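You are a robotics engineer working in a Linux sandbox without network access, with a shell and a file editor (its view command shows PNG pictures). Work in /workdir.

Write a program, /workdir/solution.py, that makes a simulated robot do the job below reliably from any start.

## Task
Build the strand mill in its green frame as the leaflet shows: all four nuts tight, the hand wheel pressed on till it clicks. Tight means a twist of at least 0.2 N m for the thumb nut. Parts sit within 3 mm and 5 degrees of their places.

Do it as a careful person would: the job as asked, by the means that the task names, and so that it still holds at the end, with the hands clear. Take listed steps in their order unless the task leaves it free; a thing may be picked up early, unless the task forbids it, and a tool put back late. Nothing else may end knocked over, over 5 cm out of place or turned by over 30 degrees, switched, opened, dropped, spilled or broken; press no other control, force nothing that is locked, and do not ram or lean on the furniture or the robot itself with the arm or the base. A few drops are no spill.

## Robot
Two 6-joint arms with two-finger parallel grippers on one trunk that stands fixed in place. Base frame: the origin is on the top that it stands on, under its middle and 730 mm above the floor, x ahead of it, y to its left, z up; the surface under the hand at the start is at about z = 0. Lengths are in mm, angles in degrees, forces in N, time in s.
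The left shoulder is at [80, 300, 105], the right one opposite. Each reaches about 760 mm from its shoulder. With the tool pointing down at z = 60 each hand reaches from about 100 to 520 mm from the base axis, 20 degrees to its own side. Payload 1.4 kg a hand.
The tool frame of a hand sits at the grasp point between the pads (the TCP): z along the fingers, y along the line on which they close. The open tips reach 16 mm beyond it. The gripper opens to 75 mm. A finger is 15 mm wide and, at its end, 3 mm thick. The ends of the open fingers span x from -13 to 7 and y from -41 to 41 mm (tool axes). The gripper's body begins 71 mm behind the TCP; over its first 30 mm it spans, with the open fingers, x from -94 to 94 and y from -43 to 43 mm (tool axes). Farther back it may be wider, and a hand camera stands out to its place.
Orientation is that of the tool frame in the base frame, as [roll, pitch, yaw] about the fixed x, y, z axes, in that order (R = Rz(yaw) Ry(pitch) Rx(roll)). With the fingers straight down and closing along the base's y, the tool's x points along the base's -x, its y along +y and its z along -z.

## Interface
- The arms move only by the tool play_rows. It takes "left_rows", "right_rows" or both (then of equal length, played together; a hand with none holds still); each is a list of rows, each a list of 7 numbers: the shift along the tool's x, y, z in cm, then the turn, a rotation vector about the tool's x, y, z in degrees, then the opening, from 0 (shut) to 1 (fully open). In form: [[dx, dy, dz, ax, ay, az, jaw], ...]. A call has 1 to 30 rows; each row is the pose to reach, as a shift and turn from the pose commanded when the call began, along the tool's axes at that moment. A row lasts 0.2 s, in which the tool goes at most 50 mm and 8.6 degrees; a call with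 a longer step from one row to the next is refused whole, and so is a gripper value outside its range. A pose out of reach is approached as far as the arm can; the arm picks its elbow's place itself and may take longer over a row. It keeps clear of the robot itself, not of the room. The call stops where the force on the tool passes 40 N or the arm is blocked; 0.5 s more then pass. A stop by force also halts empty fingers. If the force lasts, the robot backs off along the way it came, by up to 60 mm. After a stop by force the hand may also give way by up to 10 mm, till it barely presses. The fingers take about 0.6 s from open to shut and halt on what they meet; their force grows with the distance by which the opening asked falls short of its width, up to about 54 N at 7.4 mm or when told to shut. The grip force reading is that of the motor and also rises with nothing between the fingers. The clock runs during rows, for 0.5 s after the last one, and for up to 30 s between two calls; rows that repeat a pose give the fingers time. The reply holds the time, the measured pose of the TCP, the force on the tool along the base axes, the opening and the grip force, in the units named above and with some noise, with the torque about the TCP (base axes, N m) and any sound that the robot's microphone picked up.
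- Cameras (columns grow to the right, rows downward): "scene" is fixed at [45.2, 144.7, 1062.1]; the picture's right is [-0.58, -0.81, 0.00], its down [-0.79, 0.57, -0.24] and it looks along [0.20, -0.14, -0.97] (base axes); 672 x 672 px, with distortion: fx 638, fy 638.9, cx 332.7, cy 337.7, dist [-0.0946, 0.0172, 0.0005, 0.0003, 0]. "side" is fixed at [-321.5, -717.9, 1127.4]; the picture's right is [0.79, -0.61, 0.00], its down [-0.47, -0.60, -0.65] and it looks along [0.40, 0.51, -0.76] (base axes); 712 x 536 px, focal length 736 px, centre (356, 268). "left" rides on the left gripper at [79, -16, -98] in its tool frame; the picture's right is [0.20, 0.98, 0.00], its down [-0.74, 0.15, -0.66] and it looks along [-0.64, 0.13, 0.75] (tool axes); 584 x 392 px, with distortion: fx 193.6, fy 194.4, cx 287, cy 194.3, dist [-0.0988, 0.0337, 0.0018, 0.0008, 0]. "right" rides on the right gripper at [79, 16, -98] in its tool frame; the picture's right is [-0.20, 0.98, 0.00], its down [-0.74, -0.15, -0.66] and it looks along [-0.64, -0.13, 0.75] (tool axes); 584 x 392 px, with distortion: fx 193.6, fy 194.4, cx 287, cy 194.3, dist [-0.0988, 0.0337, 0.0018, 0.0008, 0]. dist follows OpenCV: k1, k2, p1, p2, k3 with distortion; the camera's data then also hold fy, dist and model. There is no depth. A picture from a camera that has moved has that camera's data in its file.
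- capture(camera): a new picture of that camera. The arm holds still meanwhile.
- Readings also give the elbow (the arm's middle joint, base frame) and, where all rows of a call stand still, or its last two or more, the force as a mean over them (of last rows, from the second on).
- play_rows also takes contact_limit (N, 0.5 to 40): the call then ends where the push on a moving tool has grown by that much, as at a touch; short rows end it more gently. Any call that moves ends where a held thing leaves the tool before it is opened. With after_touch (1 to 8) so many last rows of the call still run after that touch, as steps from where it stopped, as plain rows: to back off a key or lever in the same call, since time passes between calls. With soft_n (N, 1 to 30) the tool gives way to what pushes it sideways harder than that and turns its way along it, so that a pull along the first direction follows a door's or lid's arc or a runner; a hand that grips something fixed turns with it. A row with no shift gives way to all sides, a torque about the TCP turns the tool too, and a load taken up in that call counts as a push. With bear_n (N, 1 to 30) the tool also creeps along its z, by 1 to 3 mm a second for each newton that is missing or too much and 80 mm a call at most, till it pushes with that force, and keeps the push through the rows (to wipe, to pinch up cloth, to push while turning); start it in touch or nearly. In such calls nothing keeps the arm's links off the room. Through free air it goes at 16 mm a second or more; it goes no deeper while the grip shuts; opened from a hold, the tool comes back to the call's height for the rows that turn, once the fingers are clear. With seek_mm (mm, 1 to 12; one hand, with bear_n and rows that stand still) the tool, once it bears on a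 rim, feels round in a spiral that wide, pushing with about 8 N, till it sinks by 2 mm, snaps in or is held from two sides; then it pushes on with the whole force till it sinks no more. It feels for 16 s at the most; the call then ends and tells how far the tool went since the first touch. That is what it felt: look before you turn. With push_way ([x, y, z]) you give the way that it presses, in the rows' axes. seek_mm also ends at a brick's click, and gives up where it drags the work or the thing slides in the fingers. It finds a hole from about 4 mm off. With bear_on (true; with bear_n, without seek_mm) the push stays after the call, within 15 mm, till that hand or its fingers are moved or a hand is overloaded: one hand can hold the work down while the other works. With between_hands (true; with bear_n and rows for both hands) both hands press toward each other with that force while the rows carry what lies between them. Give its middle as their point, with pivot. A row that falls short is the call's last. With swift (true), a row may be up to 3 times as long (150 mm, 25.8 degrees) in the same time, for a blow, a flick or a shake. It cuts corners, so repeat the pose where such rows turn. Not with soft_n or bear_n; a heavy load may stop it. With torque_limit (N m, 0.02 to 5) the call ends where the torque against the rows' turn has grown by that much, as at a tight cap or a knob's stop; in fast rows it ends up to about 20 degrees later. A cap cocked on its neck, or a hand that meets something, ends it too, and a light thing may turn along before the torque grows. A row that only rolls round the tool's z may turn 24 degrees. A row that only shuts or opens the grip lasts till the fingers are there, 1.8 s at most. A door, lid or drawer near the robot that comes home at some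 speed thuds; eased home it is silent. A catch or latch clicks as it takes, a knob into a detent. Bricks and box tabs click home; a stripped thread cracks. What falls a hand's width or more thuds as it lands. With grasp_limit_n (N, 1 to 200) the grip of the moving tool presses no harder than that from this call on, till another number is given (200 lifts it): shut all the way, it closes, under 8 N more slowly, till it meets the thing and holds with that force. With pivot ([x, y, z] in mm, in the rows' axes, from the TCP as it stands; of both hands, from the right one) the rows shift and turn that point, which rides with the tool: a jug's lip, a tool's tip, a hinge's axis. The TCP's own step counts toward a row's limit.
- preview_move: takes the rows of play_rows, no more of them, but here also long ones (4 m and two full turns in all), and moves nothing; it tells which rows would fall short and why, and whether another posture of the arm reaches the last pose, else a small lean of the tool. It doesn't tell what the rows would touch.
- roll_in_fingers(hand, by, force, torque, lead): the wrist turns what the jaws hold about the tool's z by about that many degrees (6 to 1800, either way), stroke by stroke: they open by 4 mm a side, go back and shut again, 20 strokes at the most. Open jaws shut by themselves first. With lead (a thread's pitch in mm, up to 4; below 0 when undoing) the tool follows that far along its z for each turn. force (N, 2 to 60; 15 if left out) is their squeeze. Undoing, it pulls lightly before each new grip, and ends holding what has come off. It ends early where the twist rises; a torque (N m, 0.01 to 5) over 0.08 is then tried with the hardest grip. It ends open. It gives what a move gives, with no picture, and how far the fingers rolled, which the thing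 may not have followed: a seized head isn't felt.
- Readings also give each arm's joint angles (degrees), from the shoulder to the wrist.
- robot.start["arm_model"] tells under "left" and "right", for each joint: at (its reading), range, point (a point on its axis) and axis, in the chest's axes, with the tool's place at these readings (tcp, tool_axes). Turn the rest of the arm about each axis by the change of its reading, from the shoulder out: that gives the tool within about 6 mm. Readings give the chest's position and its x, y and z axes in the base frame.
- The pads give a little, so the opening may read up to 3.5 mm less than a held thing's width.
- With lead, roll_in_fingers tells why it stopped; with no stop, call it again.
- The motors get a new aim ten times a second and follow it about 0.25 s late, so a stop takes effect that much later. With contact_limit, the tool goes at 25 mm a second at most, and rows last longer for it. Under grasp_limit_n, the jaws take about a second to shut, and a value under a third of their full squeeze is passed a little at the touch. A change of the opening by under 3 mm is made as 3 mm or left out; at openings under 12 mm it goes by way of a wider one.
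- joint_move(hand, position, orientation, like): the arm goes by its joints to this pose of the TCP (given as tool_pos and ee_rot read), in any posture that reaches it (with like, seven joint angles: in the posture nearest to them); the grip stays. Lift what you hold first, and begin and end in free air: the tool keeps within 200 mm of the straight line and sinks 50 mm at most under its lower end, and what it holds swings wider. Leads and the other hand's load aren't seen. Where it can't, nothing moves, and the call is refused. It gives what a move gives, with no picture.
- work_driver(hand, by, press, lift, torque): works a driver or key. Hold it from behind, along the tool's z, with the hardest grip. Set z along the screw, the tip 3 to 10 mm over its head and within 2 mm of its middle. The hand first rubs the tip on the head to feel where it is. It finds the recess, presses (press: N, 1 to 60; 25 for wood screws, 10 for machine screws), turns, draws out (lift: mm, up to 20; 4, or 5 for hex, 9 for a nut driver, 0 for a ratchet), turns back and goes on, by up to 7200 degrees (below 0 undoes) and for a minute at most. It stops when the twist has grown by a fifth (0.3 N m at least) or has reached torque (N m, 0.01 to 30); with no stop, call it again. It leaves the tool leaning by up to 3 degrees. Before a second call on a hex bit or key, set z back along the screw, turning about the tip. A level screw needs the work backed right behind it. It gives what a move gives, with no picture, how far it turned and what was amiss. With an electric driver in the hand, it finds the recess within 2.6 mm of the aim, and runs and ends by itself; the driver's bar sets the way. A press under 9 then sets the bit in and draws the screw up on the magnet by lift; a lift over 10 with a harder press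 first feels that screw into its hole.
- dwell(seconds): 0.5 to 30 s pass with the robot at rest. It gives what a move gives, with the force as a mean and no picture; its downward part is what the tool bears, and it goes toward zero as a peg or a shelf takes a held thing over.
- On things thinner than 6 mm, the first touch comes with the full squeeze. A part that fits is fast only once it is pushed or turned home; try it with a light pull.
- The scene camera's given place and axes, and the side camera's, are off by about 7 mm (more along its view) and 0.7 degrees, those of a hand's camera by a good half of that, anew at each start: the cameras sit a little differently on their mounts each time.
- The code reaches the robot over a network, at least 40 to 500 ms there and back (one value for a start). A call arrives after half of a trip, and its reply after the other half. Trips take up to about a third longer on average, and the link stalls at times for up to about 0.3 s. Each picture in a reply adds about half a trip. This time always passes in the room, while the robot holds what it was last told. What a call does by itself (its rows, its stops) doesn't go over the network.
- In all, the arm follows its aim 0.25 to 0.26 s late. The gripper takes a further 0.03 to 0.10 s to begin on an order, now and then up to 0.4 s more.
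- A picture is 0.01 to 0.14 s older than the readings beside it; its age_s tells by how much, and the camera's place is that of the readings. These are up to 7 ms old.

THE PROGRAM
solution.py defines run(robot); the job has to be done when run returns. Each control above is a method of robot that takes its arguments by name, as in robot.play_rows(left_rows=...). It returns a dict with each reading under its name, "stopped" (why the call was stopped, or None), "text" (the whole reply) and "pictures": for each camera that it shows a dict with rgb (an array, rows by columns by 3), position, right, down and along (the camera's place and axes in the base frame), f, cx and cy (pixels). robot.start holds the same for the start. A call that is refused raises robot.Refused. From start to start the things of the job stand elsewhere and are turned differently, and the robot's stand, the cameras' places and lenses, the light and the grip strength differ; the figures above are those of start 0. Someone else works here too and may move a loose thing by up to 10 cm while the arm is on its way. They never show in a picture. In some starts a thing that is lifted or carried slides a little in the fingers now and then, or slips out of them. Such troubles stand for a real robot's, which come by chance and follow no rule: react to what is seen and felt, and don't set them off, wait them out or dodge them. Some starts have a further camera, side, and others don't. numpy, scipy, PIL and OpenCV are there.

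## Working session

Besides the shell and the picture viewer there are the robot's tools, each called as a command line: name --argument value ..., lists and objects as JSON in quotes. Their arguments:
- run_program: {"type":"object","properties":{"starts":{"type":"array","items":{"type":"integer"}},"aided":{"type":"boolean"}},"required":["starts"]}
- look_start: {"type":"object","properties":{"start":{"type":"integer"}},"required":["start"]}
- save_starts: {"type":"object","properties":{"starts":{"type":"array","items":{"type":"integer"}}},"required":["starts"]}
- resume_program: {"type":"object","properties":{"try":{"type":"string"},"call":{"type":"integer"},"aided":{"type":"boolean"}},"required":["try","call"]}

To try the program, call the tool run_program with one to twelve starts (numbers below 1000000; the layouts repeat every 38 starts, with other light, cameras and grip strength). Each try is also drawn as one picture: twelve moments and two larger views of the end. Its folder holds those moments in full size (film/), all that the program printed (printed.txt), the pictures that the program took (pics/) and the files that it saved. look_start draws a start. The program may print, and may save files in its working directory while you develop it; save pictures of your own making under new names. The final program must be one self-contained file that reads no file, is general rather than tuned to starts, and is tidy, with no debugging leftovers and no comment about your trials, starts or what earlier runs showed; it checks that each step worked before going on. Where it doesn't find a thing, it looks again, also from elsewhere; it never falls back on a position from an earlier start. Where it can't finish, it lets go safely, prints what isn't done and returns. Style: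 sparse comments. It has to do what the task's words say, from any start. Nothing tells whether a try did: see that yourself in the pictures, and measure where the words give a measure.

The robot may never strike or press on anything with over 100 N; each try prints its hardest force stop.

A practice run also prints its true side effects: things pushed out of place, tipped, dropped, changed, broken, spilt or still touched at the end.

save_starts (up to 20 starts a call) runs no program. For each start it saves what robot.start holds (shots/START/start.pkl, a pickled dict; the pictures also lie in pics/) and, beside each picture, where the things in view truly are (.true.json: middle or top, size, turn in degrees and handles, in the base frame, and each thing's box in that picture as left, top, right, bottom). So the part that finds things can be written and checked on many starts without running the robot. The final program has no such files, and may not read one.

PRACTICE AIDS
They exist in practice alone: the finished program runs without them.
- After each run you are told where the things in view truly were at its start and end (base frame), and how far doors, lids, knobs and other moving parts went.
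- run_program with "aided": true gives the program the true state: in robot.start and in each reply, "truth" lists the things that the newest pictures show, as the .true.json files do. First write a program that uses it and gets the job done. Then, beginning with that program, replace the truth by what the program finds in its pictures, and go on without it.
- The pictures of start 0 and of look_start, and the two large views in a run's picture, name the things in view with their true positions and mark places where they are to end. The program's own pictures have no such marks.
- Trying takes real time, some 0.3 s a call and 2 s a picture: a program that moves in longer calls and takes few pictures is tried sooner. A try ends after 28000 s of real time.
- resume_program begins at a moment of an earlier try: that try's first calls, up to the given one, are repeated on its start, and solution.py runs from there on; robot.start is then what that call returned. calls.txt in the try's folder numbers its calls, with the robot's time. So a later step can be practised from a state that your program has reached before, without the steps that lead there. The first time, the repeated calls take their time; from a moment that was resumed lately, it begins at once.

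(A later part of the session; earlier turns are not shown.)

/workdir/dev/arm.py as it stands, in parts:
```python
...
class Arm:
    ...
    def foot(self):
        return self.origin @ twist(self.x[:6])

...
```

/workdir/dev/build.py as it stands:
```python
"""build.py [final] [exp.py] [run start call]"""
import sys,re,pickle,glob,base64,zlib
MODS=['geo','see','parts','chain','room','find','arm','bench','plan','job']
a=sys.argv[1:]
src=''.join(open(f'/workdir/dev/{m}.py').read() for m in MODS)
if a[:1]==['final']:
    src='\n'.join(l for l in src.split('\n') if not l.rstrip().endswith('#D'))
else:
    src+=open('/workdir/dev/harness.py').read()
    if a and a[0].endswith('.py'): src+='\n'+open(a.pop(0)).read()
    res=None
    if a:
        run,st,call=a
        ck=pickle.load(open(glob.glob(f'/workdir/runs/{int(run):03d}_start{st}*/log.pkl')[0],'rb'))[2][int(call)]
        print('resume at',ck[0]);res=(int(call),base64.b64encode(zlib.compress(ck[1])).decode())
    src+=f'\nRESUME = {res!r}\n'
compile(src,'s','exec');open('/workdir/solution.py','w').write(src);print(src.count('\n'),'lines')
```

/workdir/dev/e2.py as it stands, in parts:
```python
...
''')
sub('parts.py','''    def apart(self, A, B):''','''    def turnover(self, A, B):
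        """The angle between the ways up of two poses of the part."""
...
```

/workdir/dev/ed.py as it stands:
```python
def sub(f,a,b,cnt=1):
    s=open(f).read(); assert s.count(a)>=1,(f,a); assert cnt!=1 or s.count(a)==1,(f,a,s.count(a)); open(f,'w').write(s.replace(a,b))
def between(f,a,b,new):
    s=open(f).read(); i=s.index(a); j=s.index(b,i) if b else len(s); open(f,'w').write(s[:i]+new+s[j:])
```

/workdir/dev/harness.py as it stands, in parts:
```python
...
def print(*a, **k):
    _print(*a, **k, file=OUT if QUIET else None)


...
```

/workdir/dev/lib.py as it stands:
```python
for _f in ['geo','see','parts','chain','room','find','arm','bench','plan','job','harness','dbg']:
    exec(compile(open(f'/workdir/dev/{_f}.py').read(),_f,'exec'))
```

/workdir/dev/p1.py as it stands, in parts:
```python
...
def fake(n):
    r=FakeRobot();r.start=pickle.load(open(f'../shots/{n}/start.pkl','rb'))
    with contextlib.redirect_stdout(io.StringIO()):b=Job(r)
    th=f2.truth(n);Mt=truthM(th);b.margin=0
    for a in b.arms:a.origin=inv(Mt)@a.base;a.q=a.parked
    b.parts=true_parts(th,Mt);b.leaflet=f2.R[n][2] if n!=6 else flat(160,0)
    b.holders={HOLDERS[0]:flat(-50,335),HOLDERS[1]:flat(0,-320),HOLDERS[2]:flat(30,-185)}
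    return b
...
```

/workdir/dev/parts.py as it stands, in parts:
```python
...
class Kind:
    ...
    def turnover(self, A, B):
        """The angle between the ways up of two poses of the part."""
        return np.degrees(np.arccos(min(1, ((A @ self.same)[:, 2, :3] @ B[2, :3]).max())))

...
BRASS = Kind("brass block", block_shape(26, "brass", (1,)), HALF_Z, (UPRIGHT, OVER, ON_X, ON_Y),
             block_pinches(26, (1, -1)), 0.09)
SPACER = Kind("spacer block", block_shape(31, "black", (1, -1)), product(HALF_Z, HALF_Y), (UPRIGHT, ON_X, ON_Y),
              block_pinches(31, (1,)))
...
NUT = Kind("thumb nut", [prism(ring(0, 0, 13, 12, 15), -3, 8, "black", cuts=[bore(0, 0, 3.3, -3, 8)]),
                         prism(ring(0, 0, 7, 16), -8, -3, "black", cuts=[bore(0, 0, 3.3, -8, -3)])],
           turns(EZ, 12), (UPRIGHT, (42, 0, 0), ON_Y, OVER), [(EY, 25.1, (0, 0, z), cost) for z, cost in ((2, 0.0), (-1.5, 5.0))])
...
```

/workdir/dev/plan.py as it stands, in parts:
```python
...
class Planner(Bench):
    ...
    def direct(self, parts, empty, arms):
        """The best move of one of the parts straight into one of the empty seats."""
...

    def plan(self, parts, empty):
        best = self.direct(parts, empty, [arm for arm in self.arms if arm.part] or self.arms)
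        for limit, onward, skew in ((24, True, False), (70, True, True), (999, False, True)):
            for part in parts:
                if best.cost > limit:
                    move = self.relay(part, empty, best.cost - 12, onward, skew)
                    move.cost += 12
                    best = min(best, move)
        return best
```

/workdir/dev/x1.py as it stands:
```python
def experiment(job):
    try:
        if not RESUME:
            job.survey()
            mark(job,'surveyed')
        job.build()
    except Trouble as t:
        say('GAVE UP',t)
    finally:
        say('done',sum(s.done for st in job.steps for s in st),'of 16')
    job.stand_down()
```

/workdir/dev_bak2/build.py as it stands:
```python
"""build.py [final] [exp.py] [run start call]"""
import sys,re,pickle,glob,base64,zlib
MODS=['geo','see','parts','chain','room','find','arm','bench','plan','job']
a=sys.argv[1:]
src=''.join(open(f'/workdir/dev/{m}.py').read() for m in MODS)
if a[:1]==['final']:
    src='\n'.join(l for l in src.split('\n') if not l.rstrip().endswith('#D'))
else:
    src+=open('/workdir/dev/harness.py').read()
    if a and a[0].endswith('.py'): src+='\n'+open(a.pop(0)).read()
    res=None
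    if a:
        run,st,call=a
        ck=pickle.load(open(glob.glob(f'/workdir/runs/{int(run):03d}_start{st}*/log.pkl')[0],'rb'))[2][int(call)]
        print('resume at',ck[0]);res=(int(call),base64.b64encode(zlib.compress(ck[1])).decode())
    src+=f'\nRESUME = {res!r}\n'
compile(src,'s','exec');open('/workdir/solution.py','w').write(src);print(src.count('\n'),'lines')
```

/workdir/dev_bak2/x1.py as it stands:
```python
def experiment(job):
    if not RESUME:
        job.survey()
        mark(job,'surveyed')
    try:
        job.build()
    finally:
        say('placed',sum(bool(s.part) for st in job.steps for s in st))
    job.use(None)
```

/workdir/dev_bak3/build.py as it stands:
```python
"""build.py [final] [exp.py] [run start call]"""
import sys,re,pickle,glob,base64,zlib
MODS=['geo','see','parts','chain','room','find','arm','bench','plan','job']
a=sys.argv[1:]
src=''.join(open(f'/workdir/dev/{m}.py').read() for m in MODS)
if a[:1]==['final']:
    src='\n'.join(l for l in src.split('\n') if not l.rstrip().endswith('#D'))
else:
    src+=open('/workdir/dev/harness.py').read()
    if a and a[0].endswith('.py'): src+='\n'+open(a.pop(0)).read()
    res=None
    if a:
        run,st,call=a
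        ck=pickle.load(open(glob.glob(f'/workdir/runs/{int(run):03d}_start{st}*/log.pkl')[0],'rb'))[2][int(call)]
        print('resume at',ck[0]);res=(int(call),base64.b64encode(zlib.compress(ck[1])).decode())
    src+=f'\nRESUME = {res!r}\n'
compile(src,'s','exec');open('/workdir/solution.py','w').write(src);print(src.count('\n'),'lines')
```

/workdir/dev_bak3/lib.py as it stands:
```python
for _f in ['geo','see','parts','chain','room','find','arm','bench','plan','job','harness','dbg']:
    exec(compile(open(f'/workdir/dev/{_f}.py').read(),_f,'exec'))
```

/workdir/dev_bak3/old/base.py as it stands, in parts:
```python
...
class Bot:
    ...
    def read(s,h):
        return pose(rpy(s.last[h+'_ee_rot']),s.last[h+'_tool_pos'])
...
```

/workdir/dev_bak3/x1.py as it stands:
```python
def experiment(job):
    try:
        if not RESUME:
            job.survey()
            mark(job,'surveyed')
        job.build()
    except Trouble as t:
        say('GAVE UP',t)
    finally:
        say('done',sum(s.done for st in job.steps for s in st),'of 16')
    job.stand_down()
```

```bash
cd /workdir/dev && (timeout 570 python3 p1.py 0 1 2 3 4 5 6 7 8 9 10 11 12 13 14 15 17 18 > o1.txt 2>&1 &  timeout 570 python3 p1.py 19 20 21 22 23 24 25 26 27 28 29 30 31 32 33 34 35 36 37 54 > o2.txt 2>&1; wait); cat o1.txt o2.txt
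```

```text
0 bra:R8/21 bra:R12/21 ste:L6/6 spa:L5/3 spa:R12/3 red:L1 bra:R3/6 bra:R5/9 cla:R6/6 cla:R7/6 thu:R4 thu:R5 thu:R8 >thu:R36 thu:R5 han:R10 str:R3 7s
parts:82: RuntimeWarning: invalid value encountered in arccos
1 bra:L9/21 >bra:L21 bra:R9/21 ste:L6/3 spa:R12/3 >spa:L15 spa:R3/3 red:L1 bra:L5/9 bra:L6/9 cla:R7/6 cla:R9 thu:L5 thu:L5 thu:R5 thu:R25 han:R11 str:R3 8s
2 bra:R10/21 >bra:L29 bra:R8/21 ste:L6/6 spa:R3/3 spa:R6/6 red:L1 bra:R3/6 bra:R5/9 cla:R6/6 cla:R7/6 thu:R4 thu:R5 thu:R5 thu:R5 han:R10 str:R3 8s
3 bra:L8/21 bra:L11/18 ste:L6/3 spa:L2/3 spa:L14/3 red:L2 bra:L3/6 bra:L5/9 cla:L6/6 cla:L7/6 thu:L4 thu:L5 thu:L12 >thu:R21 thu:L5 han:L11 str:L4 4s
4 bra:L8/21 bra:R11/18 >ste:L18 ste:L6/6 spa:L2/3 spa:L3/3 red:L1 bra:L3/6 bra:L5/9 cla:L6/6 cla:L7/6 thu:L4 thu:L8 thu:R8 thu:R17 han:R9 str:R4 7s
5 bra:L8/21 bra:L17/21 ste:L10/6 spa:L3/3 spa:L3/3 red:L1 bra:L4/6 bra:L5/9 cla:L7/6 cla:R7 thu:L5 thu:R7 thu:L7 thu:R7 han:R11 str:R3 4s
6 bra:L9/9 bra:L9/21 >ste:L18 ste:L6/6 spa:L8/6 none red:L1 bra:L3/6 >bra:L23 bra:L5/9 cla:L6/6 cla:L7/6 thu:L4 thu:L5 thu:L5 thu:R8 han:R9 str:R4 8s
7 bra:L8/21 bra:L10/21 ste:L10/6 spa:L3/3 spa:L3/3 red:L1 bra:L4/6 >bra:L25 bra:L5/9 cla:L7/6 cla:R7 thu:L5 thu:L5 thu:R7 thu:R7 han:R12 str:R3 6s
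8 bra:L9/21 bra:L10/21 ste:L6/3 spa:L3/3 >spa:R28 spa:R3/3 red:L1 bra:L5/9 bra:L6/9 cla:R7/6 cla:R9 thu:L5 thu:L5 thu:R5 thu:R7 han:R11 str:R3 8s
9 bra:L8/21 bra:L9/21 >ste:L18 ste:L6/6 spa:L8 spa:L11/3 red:L1 bra:L3/6 bra:L5/9 cla:L6/6 cla:L7/6 thu:L4 thu:L5 thu:L5 thu:L5 han:R9 str:R4 7s
10 bra:R8/21 >bra:L22 bra:R9/21 ste:L6/6 spa:R3/3 spa:L5/3 red:L1 bra:R5/9 bra:R13/9 cla:R6/6 cla:R7/6 thu:R4 thu:R5 thu:R5 >thu:R25 thu:R5 han:R10 str:R3 6s
11 bra:R8/21 >bra:R28 bra:R9/21 ste:L6/6 spa:R3/3 spa:R3/3 red:L1 bra:R4/6 bra:L6/9 cla:R6/6 cla:R7/6 thu:R4 thu:R5 thu:R5 thu:R10 han:R10 str:R3 13s
12 bra:L9/21 bra:R9/21 ste:L6/3 spa:L3/3 spa:R3/3 red:L1 bra:L5/9 >bra:L17 bra:R5/9 cla:R7/6 cla:R9 thu:L5 thu:L5 thu:R5 thu:R24 han:R11 str:R3 7s
13 bra:R9/21 >bra:L34 bra:L10/21 ste:L6/6 spa:L4/3 spa:L6/3 red:L1 bra:L5/9 >bra:L24 bra:R4/6 cla:R7/6 cla:R7 thu:R5 thu:R5 thu:R19 >thu:R24 thu:L7 han:R10 str:R3 13s
14 bra:L9/9 bra:L17/18 >ste:L18 ste:L6/6 spa:L2/3 spa:R13/3 red:L1 bra:L3/6 bra:L7/9 cla:L6/6 cla:L7/6 thu:L4 thu:L5 thu:L5 thu:L5 han:R11 str:R4 9s
15 bra:L8/9 bra:L22/9 >ste:L18 ste:L6/6 spa:L6 >spa:L27 spa:L3/3 red:L1 bra:L3/6 bra:L11/6 cla:L6/6 cla:L7/6 thu:L4 thu:L5 thu:L5 thu:R24 han:R9 str:L4 10s
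17 bra:L9/21 bra:R9/21 ste:L6/3 spa:L3/3 spa:R3/3 red:L1 bra:L5/9 bra:R7/9 cla:R7/6 cla:R9 thu:L5 thu:R5 thu:R6 >thu:R24 thu:L5 han:R11 str:R3 6s
18 bra:L9/21 bra:L10/21 ste:L6/3 spa:L3/3 >spa:R21 spa:R3/3 red:L1 bra:L5/9 bra:L6/9 cla:R7/6 cla:R9 thu:L5 thu:L5 thu:R5 thu:R6 han:R11 str:R3 6s
19 bra:L8/9 bra:L16/21 >ste:L18 ste:L6/6 spa:L2/3 spa:L13/3 red:L1 bra:L3/6 bra:L6/6 cla:L6/6 cla:L7/6 thu:L4 thu:L5 thu:L5 thu:L7 han:R11 str:R3 6s
parts:82: RuntimeWarning: invalid value encountered in arccos
20 bra:R9/21 >bra:L59 bra:L12 ste:L6/6 spa:R3/3 spa:L5/3 red:L1 bra:L6/9 >bra:L71 >bra:L62 bra:R3/6 cla:R6/6 cla:R7/6 thu:R4 thu:R5 thu:R5 thu:R10 han:R10 str:R3 31s
21 bra:L8/9 bra:L10/9 >ste:L18 ste:L6/6 spa:L9 >spa:L34 spa:L3/3 red:L1 bra:L3/6 bra:L6/6 cla:L6/6 cla:L7/6 thu:L4 thu:L5 thu:L8 thu:L25 han:R9 str:L4 9s
22 bra:L8/21 bra:L21/21 >ste:L18 ste:L6/6 spa:L2/3 spa:L3/3 red:L1 bra:L3/6 bra:L5/9 cla:L6/6 cla:L7/6 thu:L4 thu:L5 thu:L5 thu:R17 han:R9 str:R4 8s
23 bra:L8/21 bra:L10/21 >ste:L18 ste:L6/3 spa:L2 >spa:L22 spa:L3/3 red:L1 bra:L3/6 bra:L7/9 cla:L6/6 cla:L7/6 thu:L4 thu:L5 thu:L5 thu:R8 han:R12 str:R4 9s
24 bra:L9/21 bra:L10/21 ste:L6/3 spa:L3/3 spa:R3/3 red:L1 bra:L5/9 bra:L6/9 cla:R7/6 cla:R9 thu:L5 thu:L5 thu:R5 thu:R6 han:R11 str:R3 4s
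25 bra:L9/21 bra:L12/21 >ste:L18 ste:L6/6 spa:L2/3 spa:L3/3 red:L1 bra:L3/6 bra:L5/9 cla:L6/6 cla:L7/6 thu:L4 thu:R8 thu:R22 >thu:L35 thu:L5 han:R9 str:R4 20s
26 bra:L9/21 >bra:L28 bra:R9/21 ste:L6/3 spa:L3/3 spa:R10/3 red:L1 bra:L5/9 bra:R7/9 cla:R7/6 cla:R9 thu:L5 thu:L5 thu:R5 thu:R8 han:R11 str:R3 8s
27 bra:L8/21 bra:L9/21 ste:L6/3 spa:L2/3 spa:L3/3 red:L2 bra:L3/6 bra:L5/9 cla:L6/6 cla:L7/6 thu:L4 thu:L5 thu:L5 >thu:R22 thu:L5 han:L8 str:L4 4s
28 bra:L9/21 >bra:R61 bra:R11 ste:L6/3 spa:L3/3 spa:R6/3 red:L1 bra:L5/9 >bra:L78 bra:L16/6 cla:R7/6 cla:R9 thu:L5 thu:L5 thu:R5 thu:R7 han:R11 str:R3 30s
29 bra:L9/21 >bra:R21 bra:R9/21 ste:L6/3 spa:L3/3 spa:R3/3 red:L1 bra:L5/9 bra:R5/9 cla:R7/6 cla:R9 thu:L5 thu:R5 thu:R6 thu:R8 han:R11 str:R3 6s
30 bra:L8/21 bra:L17/21 ste:L12/6 spa:L3/3 spa:L15/3 red:L1 bra:L4/6 bra:L5/9 cla:L7/6 cla:L7 thu:L5 thu:L5 thu:L6 thu:R7 han:R16 str:R2 4s
31 bra:R10/21 >bra:L21 bra:L9/21 ste:L6/3 spa:L3/3 spa:R3/3 red:L1 bra:L5/9 >bra:R25 bra:R5/9 cla:R7/6 cla:R9 thu:L5 thu:L5 thu:R5 thu:R6 han:R11 str:R3 8s
32 bra:R8/21 >bra:L30 bra:R9/21 ste:L6/6 spa:R3/3 spa:R4/3 red:L1 bra:R3/6 bra:R5/9 cla:R6/6 cla:R7/6 thu:R4 thu:R5 thu:R5 thu:R5 han:R12 str:R3 9s
33 bra:L9/21 bra:L10/21 >ste:L18 ste:L6/6 spa:L6/3 >spa:L28 spa:L3/3 red:L1 bra:L3/6 bra:L5/9 cla:L6/6 cla:L7/6 thu:L4 thu:L5 thu:L5 thu:L7 han:R9 str:R4 7s
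34 bra:L8/21 bra:L11/18 ste:L10/6 spa:L3/3 spa:L4/3 red:L1 bra:L4/6 bra:L6/9 cla:L7/6 cla:R7 thu:L5 thu:R7 thu:R7 >thu:R24 thu:L5 han:R11 str:R3 4s
35 bra:R9/21 >bra:L20 bra:R8/21 ste:L6/6 spa:L5/3 >spa:R22 spa:R3/3 red:L1 bra:R3/6 bra:R5/9 cla:R6/6 cla:R7/6 thu:R4 thu:R5 thu:R5 thu:R5 han:R11 str:R3 7s
36 bra:L9/21 bra:L10/21 ste:L6/3 spa:R3/3 spa:L9/3 red:L1 bra:L6/9 >bra:L23 bra:R5/9 cla:R7/6 cla:R9 thu:L5 thu:L5 thu:R5 thu:L8 han:R11 str:R3 6s
37 bra:L9/21 bra:L10/21 ste:L6/3 spa:L3/3 spa:R3/3 red:L1 bra:L5/9 bra:L6/9 cla:R7/6 cla:R9 thu:L5 thu:L5 thu:R5 thu:R15 han:R11 str:R3 4s
54 bra:L8/21 bra:L9/21 ste:L6/3 spa:L2/3 spa:L14/3 red:L2 bra:L3/6 bra:L5/9 cla:L6/6 cla:L7/6 thu:L4 thu:L5 thu:L5 thu:L26 han:R19 str:L4 5s
```

```bash
cd /workdir/dev && cat > e3.py <<'EOF'
from ed import *
sub('parts.py','np.arccos(min(1, ((A @ self.same)[:, 2, :3] @ B[2, :3]).max()))','np.arccos(np.clip(((A @ self.same)[:, 2, :3] @ B[2, :3]).max(), -1, 1))')
sub('plan.py','''    def plan(self, parts, empty):
        best = self.direct(parts, empty, [arm for arm in self.arms if arm.part] or self.arms)
''','''    def plan(self, parts, empty):
        """The best next move for the empty seats; a block is turned right over only where no other will do."""
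        suited = [part for part in parts if part.kind is not BRASS or BRASS.turnover(part.T, empty[0].T) < 135]
        if 0 < len(suited) < len(parts):
            best = self.plan(suited, empty)
            if best.cost < np.inf:
                return best
        best = self.direct(parts, empty, [arm for arm in self.arms if arm.part] or self.arms)
''')
EOF
python3 e3.py; python3 p1.py 20 28; python3 - <<'EOF'
exec(open('/workdir/dev/p1.py').read().split("if __name__")[0])
for n in (20,28):
    b=fake(n)
    print(n,[a.foot[:2,3].round() for a in b.arms],[(p.kind.name[:3],p.T[:2,3].round(),int(p.T[2,2])) for p in b.parts if p.kind in (BRASS,SPACER,NUT)])
EOF
```

```text
20 bra:R9/21 >bra:R44 bra:R8/21 ste:L6/6 spa:R3/3 spa:L5/3 red:L1 bra:R3/6 bra:L6/9 cla:R6/6 cla:R7/6 thu:R4 thu:R5 thu:R5 thu:R10 han:R10 str:R3 13s
28 bra:L9/21 >bra:L34 bra:R9/21 ste:L6/3 spa:L3/3 spa:R6/3 red:L1 bra:L5/9 bra:L6/9 cla:R7/6 cla:R9 thu:L5 thu:L5 thu:R5 thu:R7 han:R11 str:R3 16s
20 [array([-275.,  390.]), array([-275., -210.])] [('bra', array([78., 27.]), 1), ('spa', array([-62., 224.]), 1), ('bra', array([ -8., 142.]), -1), ('bra', array([106.,  81.]), 1), ('spa', array([ 76., 245.]), 0), ('bra', array([ -6., 229.]), -1), ('thu', array([-115., -198.]), 1), ('thu', array([ 165., -305.]), 0), ('thu', array([116., -64.]), 1), ('thu', array([-129.,  -84.]), 1)]
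28 [array([-275.,  290.]), array([-275., -310.])] [('bra', array([72., 82.]), 1), ('spa', array([ 124., -138.]), 1), ('bra', array([ 19., 123.]), 0), ('bra', array([-133.,  -34.]), 1), ('spa', array([-129.,  154.]), 0), ('bra', array([-40., 191.]), -1), ('thu', array([-118., -114.]), 0), ('thu', array([-49., 139.]), 1), ('thu', array([-126.,   74.]), 0), ('thu', array([-302., -124.]), 1)]
```

```bash
cd /workdir/dev && python3 build.py x1.py
```

```text
2317 lines
```

run_program --starts '[2,3,4,5,20,21,25,28]' --aided true

```text
start 2: the program ran to its end; ended at 253 s after 165 calls; force stops 0; side effects: sm steel is still touched; picture: runs/026_start2/film.png
truly, at the start (base frame, mm): brass bearing block middle [434.0, 122.0, 13.0], turned -44.0 degrees; black spacer block middle [218.0, 12.0, 16.0], turned 135.0 degrees; brass bearing block middle [395.0, 69.0, 13.0], turned -75.0 degrees; brass bearing block middle [126.0, 199.0, 13.0], turned 156.0 degrees; black spacer block middle [197.0, 216.0, 16.0], turned 43.0 degrees; brass bearing block middle [266.0, 72.0, 13.0], turned -121.0 degrees; steel roller middle [253.0, 234.0, 25.0], turned 0.0 degrees; red rubber roller middle [317.0, 245.0, 25.0], turned 0.0 degrees; clamp bar middle [365.0, -246.0, 18.0], turned -90.0 degrees; clamp bar middle [365.0, -304.0, 18.0], turned -90.0 degrees; blue strand guide middle [335.0, -410.0, 46.0], turned -90.0 degrees; thumb nut middle [143.0, -104.0, 8.0], turned 18.0 degrees; thumb nut middle [348.0, 77.0, 8.0], turned -86.0 degrees; thumb nut middle [281.0, -356.0, 8.0], turned -56.0 degrees; thumb nut middle [218.0, -92.0, 8.0], turned 145.0 degrees; wooden hand wheel middle [417.0, -420.0, 16.0], turned 51.0 degrees
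truly, at the end (base frame, mm): brass bearing block middle [335.0, -45.0, 58.0], turned -90.0 degrees; black spacer block middle [218.0, 12.0, 16.0], turned 135.0 degrees; brass bearing block middle [395.0, 69.0, 13.0], turned -75.0 degrees; brass bearing block middle [335.0, -135.0, 58.0], turned 90.0 degrees; black spacer block middle [197.0, 216.0, 16.0], turned 43.0 degrees; brass bearing block middle [266.0, 72.0, 13.0], turned -121.0 degrees; steel roller middle [336.0, -100.0, 79.0], turned -1.0 degrees; red rubber roller middle [317.0, 245.0, 25.0], turned 0.0 degrees; clamp bar middle [365.0, -246.0, 18.0], turned -90.0 degrees; clamp bar middle [365.0, -304.0, 18.0], turned -90.0 degrees; blue strand guide middle [335.0, -410.0, 46.0], turned -90.0 degrees; thumb nut middle [143.0, -104.0, 8.0], turned 18.0 degrees; thumb nut middle [348.0, 77.0, 8.0], turned -86.0 degrees; thumb nut middle [281.0, -356.0, 8.0], turned -56.0 degrees; thumb nut middle [218.0, -92.0, 8.0], turned 145.0 degrees; wooden hand wheel middle [417.0, -420.0, 16.0], turned 51.0 degrees
set down brass block [-159.52  201.35] -5 90
peck steel roller [0. 0.] [ 0.22 -0.85] -1.1 159
done 2 of 16
165 )
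    ~~~~~~~~~~~~~~~~~~~~~~~~~~~~~~~~~~~~~~~~~~~~~~~~~~~~~~~~~~~~~~~~~~~~~~~~~~^^^^^^
  File "solution.py", line 1895, in insert
    if behind > 3:
       ^^^^^^
UnboundLocalError: cannot access local variable 'behind' where it is not associated with a value

calls 165 cpu 19

start 3: the program ran to its end; ended at 28 s after 11 calls; force stops 0; side effects: none; picture: runs/026_start3/film.png
truly, at the start (base frame, mm): brass bearing block middle [383.0, 419.0, 13.0], turned -139.0 degrees; black spacer block middle [166.0, 208.0, 16.0], turned -63.0 degrees; brass bearing block middle [457.0, 274.0, 13.0], turned -147.0 degrees; brass bearing block middle [462.0, 202.0, 13.0], turned 20.0 degrees; black spacer block middle [501.0, 235.0, 16.0], turned 53.0 degrees; brass bearing block middle [571.0, 242.0, 13.0], turned -102.0 degrees; steel roller middle [557.0, 411.0, 25.0], turned -45.0 degrees; red rubber roller middle [610.0, 373.0, 25.0], turned -45.0 degrees; clamp bar middle [296.0, -8.0, 18.0], turned -135.0 degrees; clamp bar middle [255.0, -49.0, 18.0], turned -135.0 degrees; blue strand guide middle [159.0, -103.0, 46.0], turned -135.0 degrees; thumb nut middle [190.0, 360.0, 8.0], turned 107.0 degrees; thumb nut middle [303.0, 338.0, 8.0], turned 9.0 degrees; thumb nut middle [205.0, -216.0, 8.0], turned -92.0 degrees; thumb nut middle [254.0, 172.0, 8.0], turned 159.0 degrees; wooden hand wheel middle [87.0, 121.0, 16.0], turned -98.0 degrees
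truly, at the end (base frame, mm): brass bearing block middle [383.0, 419.0, 13.0], turned -139.0 degrees; black spacer block middle [166.0, 208.0, 16.0], turned -63.0 degrees; brass bearing block middle [457.0, 274.0, 13.0], turned -147.0 degrees; brass bearing block middle [462.0, 202.0, 13.0], turned 20.0 degrees; black spacer block middle [501.0, 235.0, 16.0], turned 53.0 degrees; brass bearing block middle [571.0, 242.0, 13.0], turned -102.0 degrees; steel roller middle [557.0, 411.0, 25.0], turned -45.0 degrees; red rubber roller middle [610.0, 373.0, 25.0], turned -45.0 degrees; clamp bar middle [296.0, -8.0, 18.0], turned -135.0 degrees; clamp bar middle [253.0, -46.0, 18.0], turned -136.0 degrees; blue strand guide middle [159.0, -103.0, 46.0], turned -135.0 degrees; thumb nut middle [190.0, 360.0, 8.0], turned 107.0 degrees; thumb nut middle [303.0, 338.0, 8.0], turned 9.0 degrees; thumb nut middle [205.0, -216.0, 8.0], turned -92.0 degrees; thumb nut middle [254.0, 172.0, 8.0], turned 159.0 degrees; wooden hand wheel middle [87.0, 121.0, 16.0], turned -98.0 degrees
GAVE UP the green frame is not to be seen
done 0 of 16
calls 11 cpu 1

start 4: the program ran to its end; ended at 342 s after 194 calls; force stops 0; side effects: sm steel is still touched; picture: runs/026_start4/film.png
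truly, at the start (base frame, mm): brass bearing block middle [283.0, -14.0, 13.0], turned 134.0 degrees; black spacer block middle [443.0, 13.0, 16.0], turned -7.0 degrees; brass bearing block middle [341.0, 252.0, 13.0], turned -84.0 degrees; brass bearing block middle [433.0, 88.0, 13.0], turned -9.0 degrees; black spacer block middle [502.0, 403.0, 16.0], turned -126.0 degrees; brass bearing block middle [432.0, 296.0, 13.0], turned -72.0 degrees; steel roller middle [253.0, 434.0, 25.0], turned 0.0 degrees; red rubber roller middle [317.0, 445.0, 25.0], turned 0.0 degrees; clamp bar middle [365.0, -46.0, 18.0], turned -90.0 degrees; clamp bar middle [365.0, -104.0, 18.0], turned -90.0 degrees; blue strand guide middle [335.0, -210.0, 46.0], turned -90.0 degrees; thumb nut middle [224.0, 245.0, 8.0], turned -168.0 degrees; thumb nut middle [207.0, -237.0, 8.0], turned 31.0 degrees; thumb nut middle [47.0, -150.0, 8.0], turned 86.0 degrees; thumb nut middle [462.0, -172.0, 8.0], turned -126.0 degrees; wooden hand wheel middle [477.0, -243.0, 16.0], turned 168.0 degrees
truly, at the end (base frame, mm): brass bearing block middle [335.0, 65.0, 58.0], turned -90.0 degrees; black spacer block middle [443.0, 13.0, 16.0], turned -7.0 degrees; brass bearing block middle [341.0, 252.0, 13.0], turned -84.0 degrees; brass bearing block middle [335.0, 155.0, 58.0], turned 90.0 degrees; black spacer block middle [502.0, 403.0, 16.0], turned -126.0 degrees; brass bearing block middle [432.0, 296.0, 13.0], turned -72.0 degrees; steel roller middle [337.0, 99.0, 79.0], turned -2.0 degrees; red rubber roller middle [317.0, 445.0, 25.0], turned 0.0 degrees; clamp bar middle [365.0, -46.0, 18.0], turned -90.0 degrees; clamp bar middle [365.0, -104.0, 18.0], turned -90.0 degrees;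 blue strand guide middle [335.0, -210.0, 46.0], turned -90.0 degrees; thumb nut middle [224.0, 245.0, 8.0], turned -168.0 degrees; thumb nut middle [207.0, -237.0, 8.0], turned 31.0 degrees; thumb nut middle [47.0, -150.0, 8.0], turned 86.0 degrees; thumb nut middle [462.0, -172.0, 8.0], turned -126.0 degrees; wooden hand wheel middle [477.0, -243.0, 16.0], turned 168.0 degrees
TROUBLE 89 the lower right brass block jams on its way in
set down brass block [-204.07 -112.79] -3 100
set down steel roller [-130.31 -189.01] -3 163
done 2 of 16
194 )
    ~~~~~~~~~~~~~~~~~~~~~~~~~~~~~~~~~~~~~~~~~~~~~~~~~~~~~~~~~~~~~~~~~~~~~~~~~~^^^^^^
  File "solution.py", line 1895, in insert
    if behind > 3:
       ^^^^^^
UnboundLocalError: cannot access local variable 'behind' where it is not associated with a value

calls 194 cpu 22

start 5: the program ran to its end; ended at 263 s after 141 calls; force stops 0; side effects: sm steel is still touched; picture: runs/026_start5/film.png
truly, at the start (base frame, mm): brass bearing block middle [162.0, 188.0, 13.0], turned -76.0 degrees; black spacer block middle [429.0, -55.0, 16.0], turned 8.0 degrees; brass bearing block middle [410.0, 230.0, 13.0], turned -71.0 degrees; brass bearing block middle [393.0, 320.0, 13.0], turned 120.0 degrees; black spacer block middle [214.0, 34.0, 16.0], turned -168.0 degrees; brass bearing block middle [263.0, 269.0, 13.0], turned -128.0 degrees; steel roller middle [253.0, 384.0, 25.0], turned 0.0 degrees; red rubber roller middle [317.0, 395.0, 25.0], turned 0.0 degrees; clamp bar middle [365.0, -96.0, 18.0], turned -90.0 degrees; clamp bar middle [365.0, -154.0, 18.0], turned -90.0 degrees; blue strand guide middle [335.0, -260.0, 46.0], turned -90.0 degrees; thumb nut middle [451.0, -208.0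, 8.0], turned -44.0 degrees; thumb nut middle [298.0, -348.0, 8.0], turned 6.0 degrees; thumb nut middle [259.0, -227.0, 8.0], turned 45.0 degrees; thumb nut middle [185.0, 92.0, 8.0], turned -119.0 degrees; wooden hand wheel middle [248.0, -71.0, 16.0], turned 91.0 degrees
truly, at the end (base frame, mm): brass bearing block middle [335.0, 15.0, 58.0], turned -90.0 degrees; black spacer block middle [429.0, -55.0, 16.0], turned 8.0 degrees; brass bearing block middle [410.0, 230.0, 13.0], turned -71.0 degrees; brass bearing block middle [335.0, 105.0, 58.0], turned 90.0 degrees; black spacer block middle [214.0, 34.0, 16.0], turned -168.0 degrees; brass bearing block middle [263.0, 269.0, 13.0], turned -128.0 degrees; steel roller middle [334.0, 48.0, 80.0], turned -1.0 degrees; red rubber roller middle [317.0, 395.0, 25.0], turned 0.0 degrees; clamp bar middle [365.0, -96.0, 18.0], turned -90.0 degrees; clamp bar middle [365.0, -154.0, 18.0], turned -90.0 degrees; blue strand guide middle [335.0, -260.0, 46.0], turned -90.0 degrees; thumb nut middle [451.0, -208.0, 8.0], turned -44.0 degrees; thumb nut middle [298.0, -348.0, 8.0], turned 6.0 degrees; thumb nut middle [259.0, -227.0, 8.0], turned 45.0 degrees; thumb nut middle [185.0, 92.0, 8.0], turned -119.0 degrees; wooden hand wheel middle [248.0, -71.0, 16.0], turned 91.0 degrees
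doubt lower left brass block 0.18 n11 [-0.08  0.39 -0.99] 63
done 2 of 16
141 )
    ~~~~~~~~~~~~~~~~~~~~~~~~~~~~~~~~~~~~~~~~~~~~~~~~~~~~~~~~~~~~~~~~~~~~~~~~~~^^^^^^
  File "solution.py", line 1895, in insert
    if behind > 3:
       ^^^^^^
UnboundLocalError: cannot access local variable 'behind' where it is not associated with a value

calls 141 cpu 14

start 20: the program ran to its end; ended at 300 s after 171 calls; force stops 0; side effects: sm steel is still touched; picture: runs/026_start20/film.png
truly, at the start (base frame, mm): brass bearing block middle [413.0, -63.0, 13.0], turned -86.0 degrees; black spacer block middle [273.0, 134.0, 16.0], turned 152.0 degrees; brass bearing block middle [327.0, 52.0, 13.0], turned -72.0 degrees; brass bearing block middle [441.0, -9.0, 13.0], turned 55.0 degrees; black spacer block middle [411.0, 155.0, 16.0], turned 101.0 degrees; brass bearing block middle [329.0, 139.0, 13.0], turned -114.0 degrees; steel roller middle [253.0, 234.0, 25.0], turned 0.0 degrees; red rubber roller middle [317.0, 245.0, 25.0], turned 0.0 degrees; clamp bar middle [365.0, -246.0, 18.0], turned -90.0 degrees; clamp bar middle [365.0, -304.0, 18.0], turned -90.0 degrees; blue strand guide middle [335.0, -410.0, 46.0], turned -90.0 degrees; thumb nut middle [220.0, -288.0, 8.0], turned -124.0 degrees; thumb nut middle [500.0, -395.0, 8.0], turned 113.0 degrees; thumb nut middle [451.0, -154.0, 8.0], turned 89.0 degrees; thumb nut middle [206.0, -174.0, 8.0], turned 9.0 degrees; wooden hand wheel middle [203.0, -415.0, 16.0], turned -24.0 degrees
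truly, at the end (base frame, mm): brass bearing block middle [335.0, -45.0, 58.0], turned 90.0 degrees; black spacer block middle [273.0, 134.0, 16.0], turned 152.0 degrees; brass bearing block middle [327.0, 52.0, 13.0], turned -72.0 degrees; brass bearing block middle [335.0, -135.0, 58.0], turned 90.0 degrees; black spacer block middle [411.0, 155.0, 16.0], turned 101.0 degrees; brass bearing block middle [329.0, 139.0, 13.0], turned -114.0 degrees; steel roller middle [336.0, -102.0, 79.0], turned -1.0 degrees; red rubber roller middle [317.0, 245.0, 25.0], turned 0.0 degrees; clamp bar middle [365.0, -246.0, 18.0], turned -90.0 degrees; clamp bar middle [365.0, -304.0, 18.0], turned -90.0 degrees; blue strand guide middle [335.0, -410.0, 46.0], turned -90.0 degrees; thumb nut middle [220.0, -288.0, 8.0], turned -124.0 degrees; thumb nut middle [500.0, -395.0, 8.0], turned 113.0 degrees; thumb nut middle [451.0, -154.0, 8.0], turned 89.0 degrees; thumb nut middle [206.0, -174.0, 8.0], turned 9.0 degrees; wooden hand wheel middle [203.0, -415.0, 16.0], turned -24.0 degrees
slid brass block 83 [-2.52  0.09 -1.47 -0.34  0.19  0.28]
set down brass block [-191.02   60.88] -3 93
peck steel roller [0. 0.] [-1.08 -0.38] -1.4 165
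done 2 of 16
171 )
    ~~~~~~~~~~~~~~~~~~~~~~~~~~~~~~~~~~~~~~~~~~~~~~~~~~~~~~~~~~~~~~~~~~~~~~~~~~^^^^^^
  File "solution.py", line 1895, in insert
    if behind > 3:
       ^^^^^^
UnboundLocalError: cannot access local variable 'behind' where it is not associated with a value

calls 171 cpu 35

start 21: the program ran to its end; ended at 236 s after 160 calls; force stops 0; side effects: sm steel is still touched; picture: runs/026_start21/film.png
truly, at the start (base frame, mm): brass bearing block middle [376.0, 400.0, 13.0], turned 77.0 degrees; black spacer block middle [114.0, 165.0, 16.0], turned 74.0 degrees; brass bearing block middle [389.0, 306.0, 13.0], turned -92.0 degrees; brass bearing block middle [52.0, 468.0, 13.0], turned -152.0 degrees; black spacer block middle [154.0, 279.0, 16.0], turned 19.0 degrees; brass bearing block middle [271.0, 273.0, 13.0], turned -100.0 degrees; steel roller middle [203.0, 484.0, 25.0], turned 0.0 degrees; red rubber roller middle [267.0, 495.0, 25.0], turned 0.0 degrees; clamp bar middle [315.0, 4.0, 18.0], turned -90.0 degrees; clamp bar middle [315.0, -54.0, 18.0], turned -90.0 degrees; blue strand guide middle [285.0, -160.0, 46.0], turned -90.0 degrees; thumb nut middle [173.0, 25.0, 8.0], turned -79.0 degrees; thumb nut middle [378.0, -190.0, 8.0], turned -154.0 degrees; thumb nut middle [85.0, 18.0, 8.0], turned 93.0 degrees; thumb nut middle [114.0, -41.0, 8.0], turned 143.0 degrees; wooden hand wheel middle [214.0, -66.0, 16.0], turned -81.0 degrees
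truly, at the end (base frame, mm): brass bearing block middle [285.0, 205.0, 58.0], turned 90.0 degrees; black spacer block middle [114.0, 165.0, 16.0], turned 74.0 degrees; brass bearing block middle [389.0, 306.0, 13.0], turned -92.0 degrees; brass bearing block middle [285.0, 115.0, 58.0], turned 90.0 degrees; black spacer block middle [154.0, 279.0, 16.0], turned 19.0 degrees; brass bearing block middle [271.0, 273.0, 13.0], turned -100.0 degrees; steel roller middle [285.0, 150.0, 78.0], turned -1.0 degrees; red rubber roller middle [267.0, 495.0, 25.0], turned 0.0 degrees; clamp bar middle [315.0, 4.0, 18.0], turned -90.0 degrees; clamp bar middle [315.0, -54.0, 18.0], turned -90.0 degrees; blue strand guide middle [285.0, -160.0, 46.0], turned -90.0 degrees; thumb nut middle [173.0, 25.0, 8.0], turned -79.0 degrees; thumb nut middle [378.0, -190.0, 8.0], turned -154.0 degrees; thumb nut middle [85.0, 18.0, 8.0], turned 93.0 degrees; thumb nut middle [114.0, -41.0, 8.0], turned 143.0 degrees; wooden hand wheel middle [214.0, -66.0, 16.0], turned -81.0 degrees
set down steel roller [ 82.24 227.44] -5 127
done 2 of 16
160 )
    ~~~~~~~~~~~~~~~~~~~~~~~~~~~~~~~~~~~~~~~~~~~~~~~~~~~~~~~~~~~~~~~~~~~~~~~~~~^^^^^^
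  File "solution.py", line 1895, in insert
    if behind > 3:
       ^^^^^^
UnboundLocalError: cannot access local variable 'behind' where it is not associated with a value

calls 160 cpu 19

start 25: the program ran to its end; ended at 270 s after 158 calls; force stops 0; side effects: none; picture: runs/026_start25/film.png
truly, at the start (base frame, mm): brass bearing block middle [218.0, 230.0, 13.0], turned 91.0 degrees; black spacer block middle [392.0, 310.0, 16.0], turned 59.0 degrees; brass bearing block middle [382.0, 243.0, 13.0], turned -111.0 degrees; brass bearing block middle [494.0, 355.0, 13.0], turned 31.0 degrees; black spacer block middle [197.0, 174.0, 16.0], turned -4.0 degrees; brass bearing block middle [269.0, 298.0, 13.0], turned -73.0 degrees; steel roller middle [253.0, 434.0, 25.0], turned 0.0 degrees; red rubber roller middle [317.0, 445.0, 25.0], turned 0.0 degrees; clamp bar middle [365.0, -46.0, 18.0], turned -90.0 degrees; clamp bar middle [365.0, -104.0, 18.0], turned -90.0 degrees; blue strand guide middle [335.0, -210.0, 46.0], turned -90.0 degrees; thumb nut middle [409.0, 143.0, 8.0], turned 43.0 degrees; thumb nut middle [458.0, -182.0, 8.0], turned -117.0 degrees; thumb nut middle [121.0, 126.0, 8.0], turned -97.0 degrees; thumb nut middle [119.0, -216.0, 8.0], turned 158.0 degrees; wooden hand wheel middle [423.0, -305.0, 16.0], turned 149.0 degrees
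truly, at the end (base frame, mm): brass bearing block middle [218.0, -58.0, 15.0], turned -150.0 degrees; black spacer block middle [392.0, 310.0, 16.0], turned 59.0 degrees; brass bearing block middle [382.0, 243.0, 13.0], turned -111.0 degrees; brass bearing block middle [335.0, 155.0, 58.0], turned 90.0 degrees; black spacer block middle [197.0, 174.0, 16.0], turned -4.0 degrees; brass bearing block middle [269.0, 298.0, 13.0], turned -73.0 degrees; steel roller middle [253.0, 434.0, 25.0], turned 0.0 degrees; red rubber roller middle [317.0, 445.0, 25.0], turned 0.0 degrees; clamp bar middle [365.0, -46.0, 18.0], turned -90.0 degrees; clamp bar middle [365.0, -104.0, 18.0], turned -90.0 degrees; blue strand guide middle [335.0, -210.0, 46.0], turned -90.0 degrees; thumb nut middle [409.0, 143.0, 8.0], turned 43.0 degrees; thumb nut middle [458.0, -182.0, 8.0], turned -117.0 degrees; thumb nut middle [121.0, 126.0, 8.0], turned -97.0 degrees; thumb nut middle [119.0, -216.0, 8.0], turned 158.0 degrees; wooden hand wheel middle [423.0, -305.0, 16.0], turned 149.0 degrees
!stopped 47 stopped in row 7 (left hand): the held thing left the tool; the commanded pose is now the measured o
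!sound 47 thud
TROUBLE 47 the left arm stopped in row 7 (left hand): the held thing left the tool; the commanded pos
forget brass block [-44.    85.02 226.74] 47
part brass block [-139.98  185.56   14.4 ] 68 0.0 0.70 0.38 49
!stopped 78 stopped in row 12 (left hand): the held thing left the tool; the commanded pose is now the measured 
TROUBLE 78 the left arm stopped in row 12 (left hand): the held thing left the tool; the commanded po
forget brass block [ -0.59 138.01 129.85] 78
part brass block [ 24.52 222.96  14.4 ] -144 0.0 0.66 0.53 80
set down brass block [-118.06 -164.03] -5 152
done 1 of 16
158 (FRAME, np.eye(4))] + self.things(but), astray, self.hunches() * astray)
                                                                                                ~~~~~~~~~~~~~~~^~~~~~~~
TypeError: can't multiply sequence by non-int of type 'numpy.bool'

calls 158 cpu 23

start 28: the program ran to its end; ended at 2161 s after 1177 calls; force stops 0; side effects: none; picture: runs/026_start28/film.png
truly, at the start (base frame, mm): brass bearing block middle [407.0, 92.0, 13.0], turned -107.0 degrees; black spacer block middle [459.0, -128.0, 16.0], turned -60.0 degrees; brass bearing block middle [354.0, 133.0, 13.0], turned -93.0 degrees; brass bearing block middle [202.0, -24.0, 13.0], turned 50.0 degrees; black spacer block middle [206.0, 164.0, 16.0], turned 162.0 degrees; brass bearing block middle [295.0, 201.0, 13.0], turned -122.0 degrees; steel roller middle [253.0, 334.0, 25.0], turned 0.0 degrees; red rubber roller middle [317.0, 345.0, 25.0], turned 0.0 degrees; clamp bar middle [365.0, -146.0, 18.0], turned -90.0 degrees; clamp bar middle [365.0, -204.0, 18.0], turned -90.0 degrees; blue strand guide middle [335.0, -310.0, 46.0], turned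 -90.0 degrees; thumb nut middle [217.0, -104.0, 8.0], turned -97.0 degrees; thumb nut middle [286.0, 149.0, 8.0], turned 95.0 degrees; thumb nut middle [209.0, 84.0, 8.0], turned 42.0 degrees; thumb nut middle [33.0, -114.0, 8.0], turned -35.0 degrees; wooden hand wheel middle [394.0, -275.0, 16.0], turned -73.0 degrees
truly, at the end (base frame, mm): brass bearing block middle [335.0, -35.0, 58.0], turned 90.0 degrees; black spacer block middle [335.0, -35.0, 87.0], turned -90.0 degrees; brass bearing block middle [335.0, 55.0, 115.0], turned -90.0 degrees; brass bearing block middle [335.0, 55.0, 58.0], turned 90.0 degrees; black spacer block middle [335.0, 55.0, 87.0], turned -90.0 degrees; brass bearing block middle [335.0, -35.0, 115.0], turned -90.0 degrees; steel roller middle [335.0, 1.0, 71.0], turned -180.0 degrees; red rubber roller middle [335.0, 10.0, 102.0], turned 180.0 degrees; clamp bar middle [335.0, 55.0, 132.0], turned -90.0 degrees; clamp bar middle [334.0, -35.0, 132.0], turned -90.0 degrees; blue strand guide middle [276.0, 10.0, 57.0], turned -90.0 degrees; thumb nut middle [309.0, -35.0, 144.0], turned -171.0 degrees; thumb nut middle [309.0, 55.0, 144.0], turned 8.0 degrees; thumb nut middle [361.0, 55.0, 144.0], turned -14.0 degrees; thumb nut middle [361.0, -35.0, 144.0], turned -154.0 degrees; wooden hand wheel middle [335.0, -69.0, 71.0], turned 0.0 degrees
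slid brass block 82 [-1.32  0.01 -0.6  -0.01 -0.18 -0.04]
set down brass block [-200.63   -4.48] -3 90
TROUBLE 1072 the back right thumb nut does not get tight
doubt back right thumb nut 0.16 n14 [-0.34 -0.13  3.09] 1075
!sound 1137 snap
done 16 of 16
calls 1177 cpu 81
```

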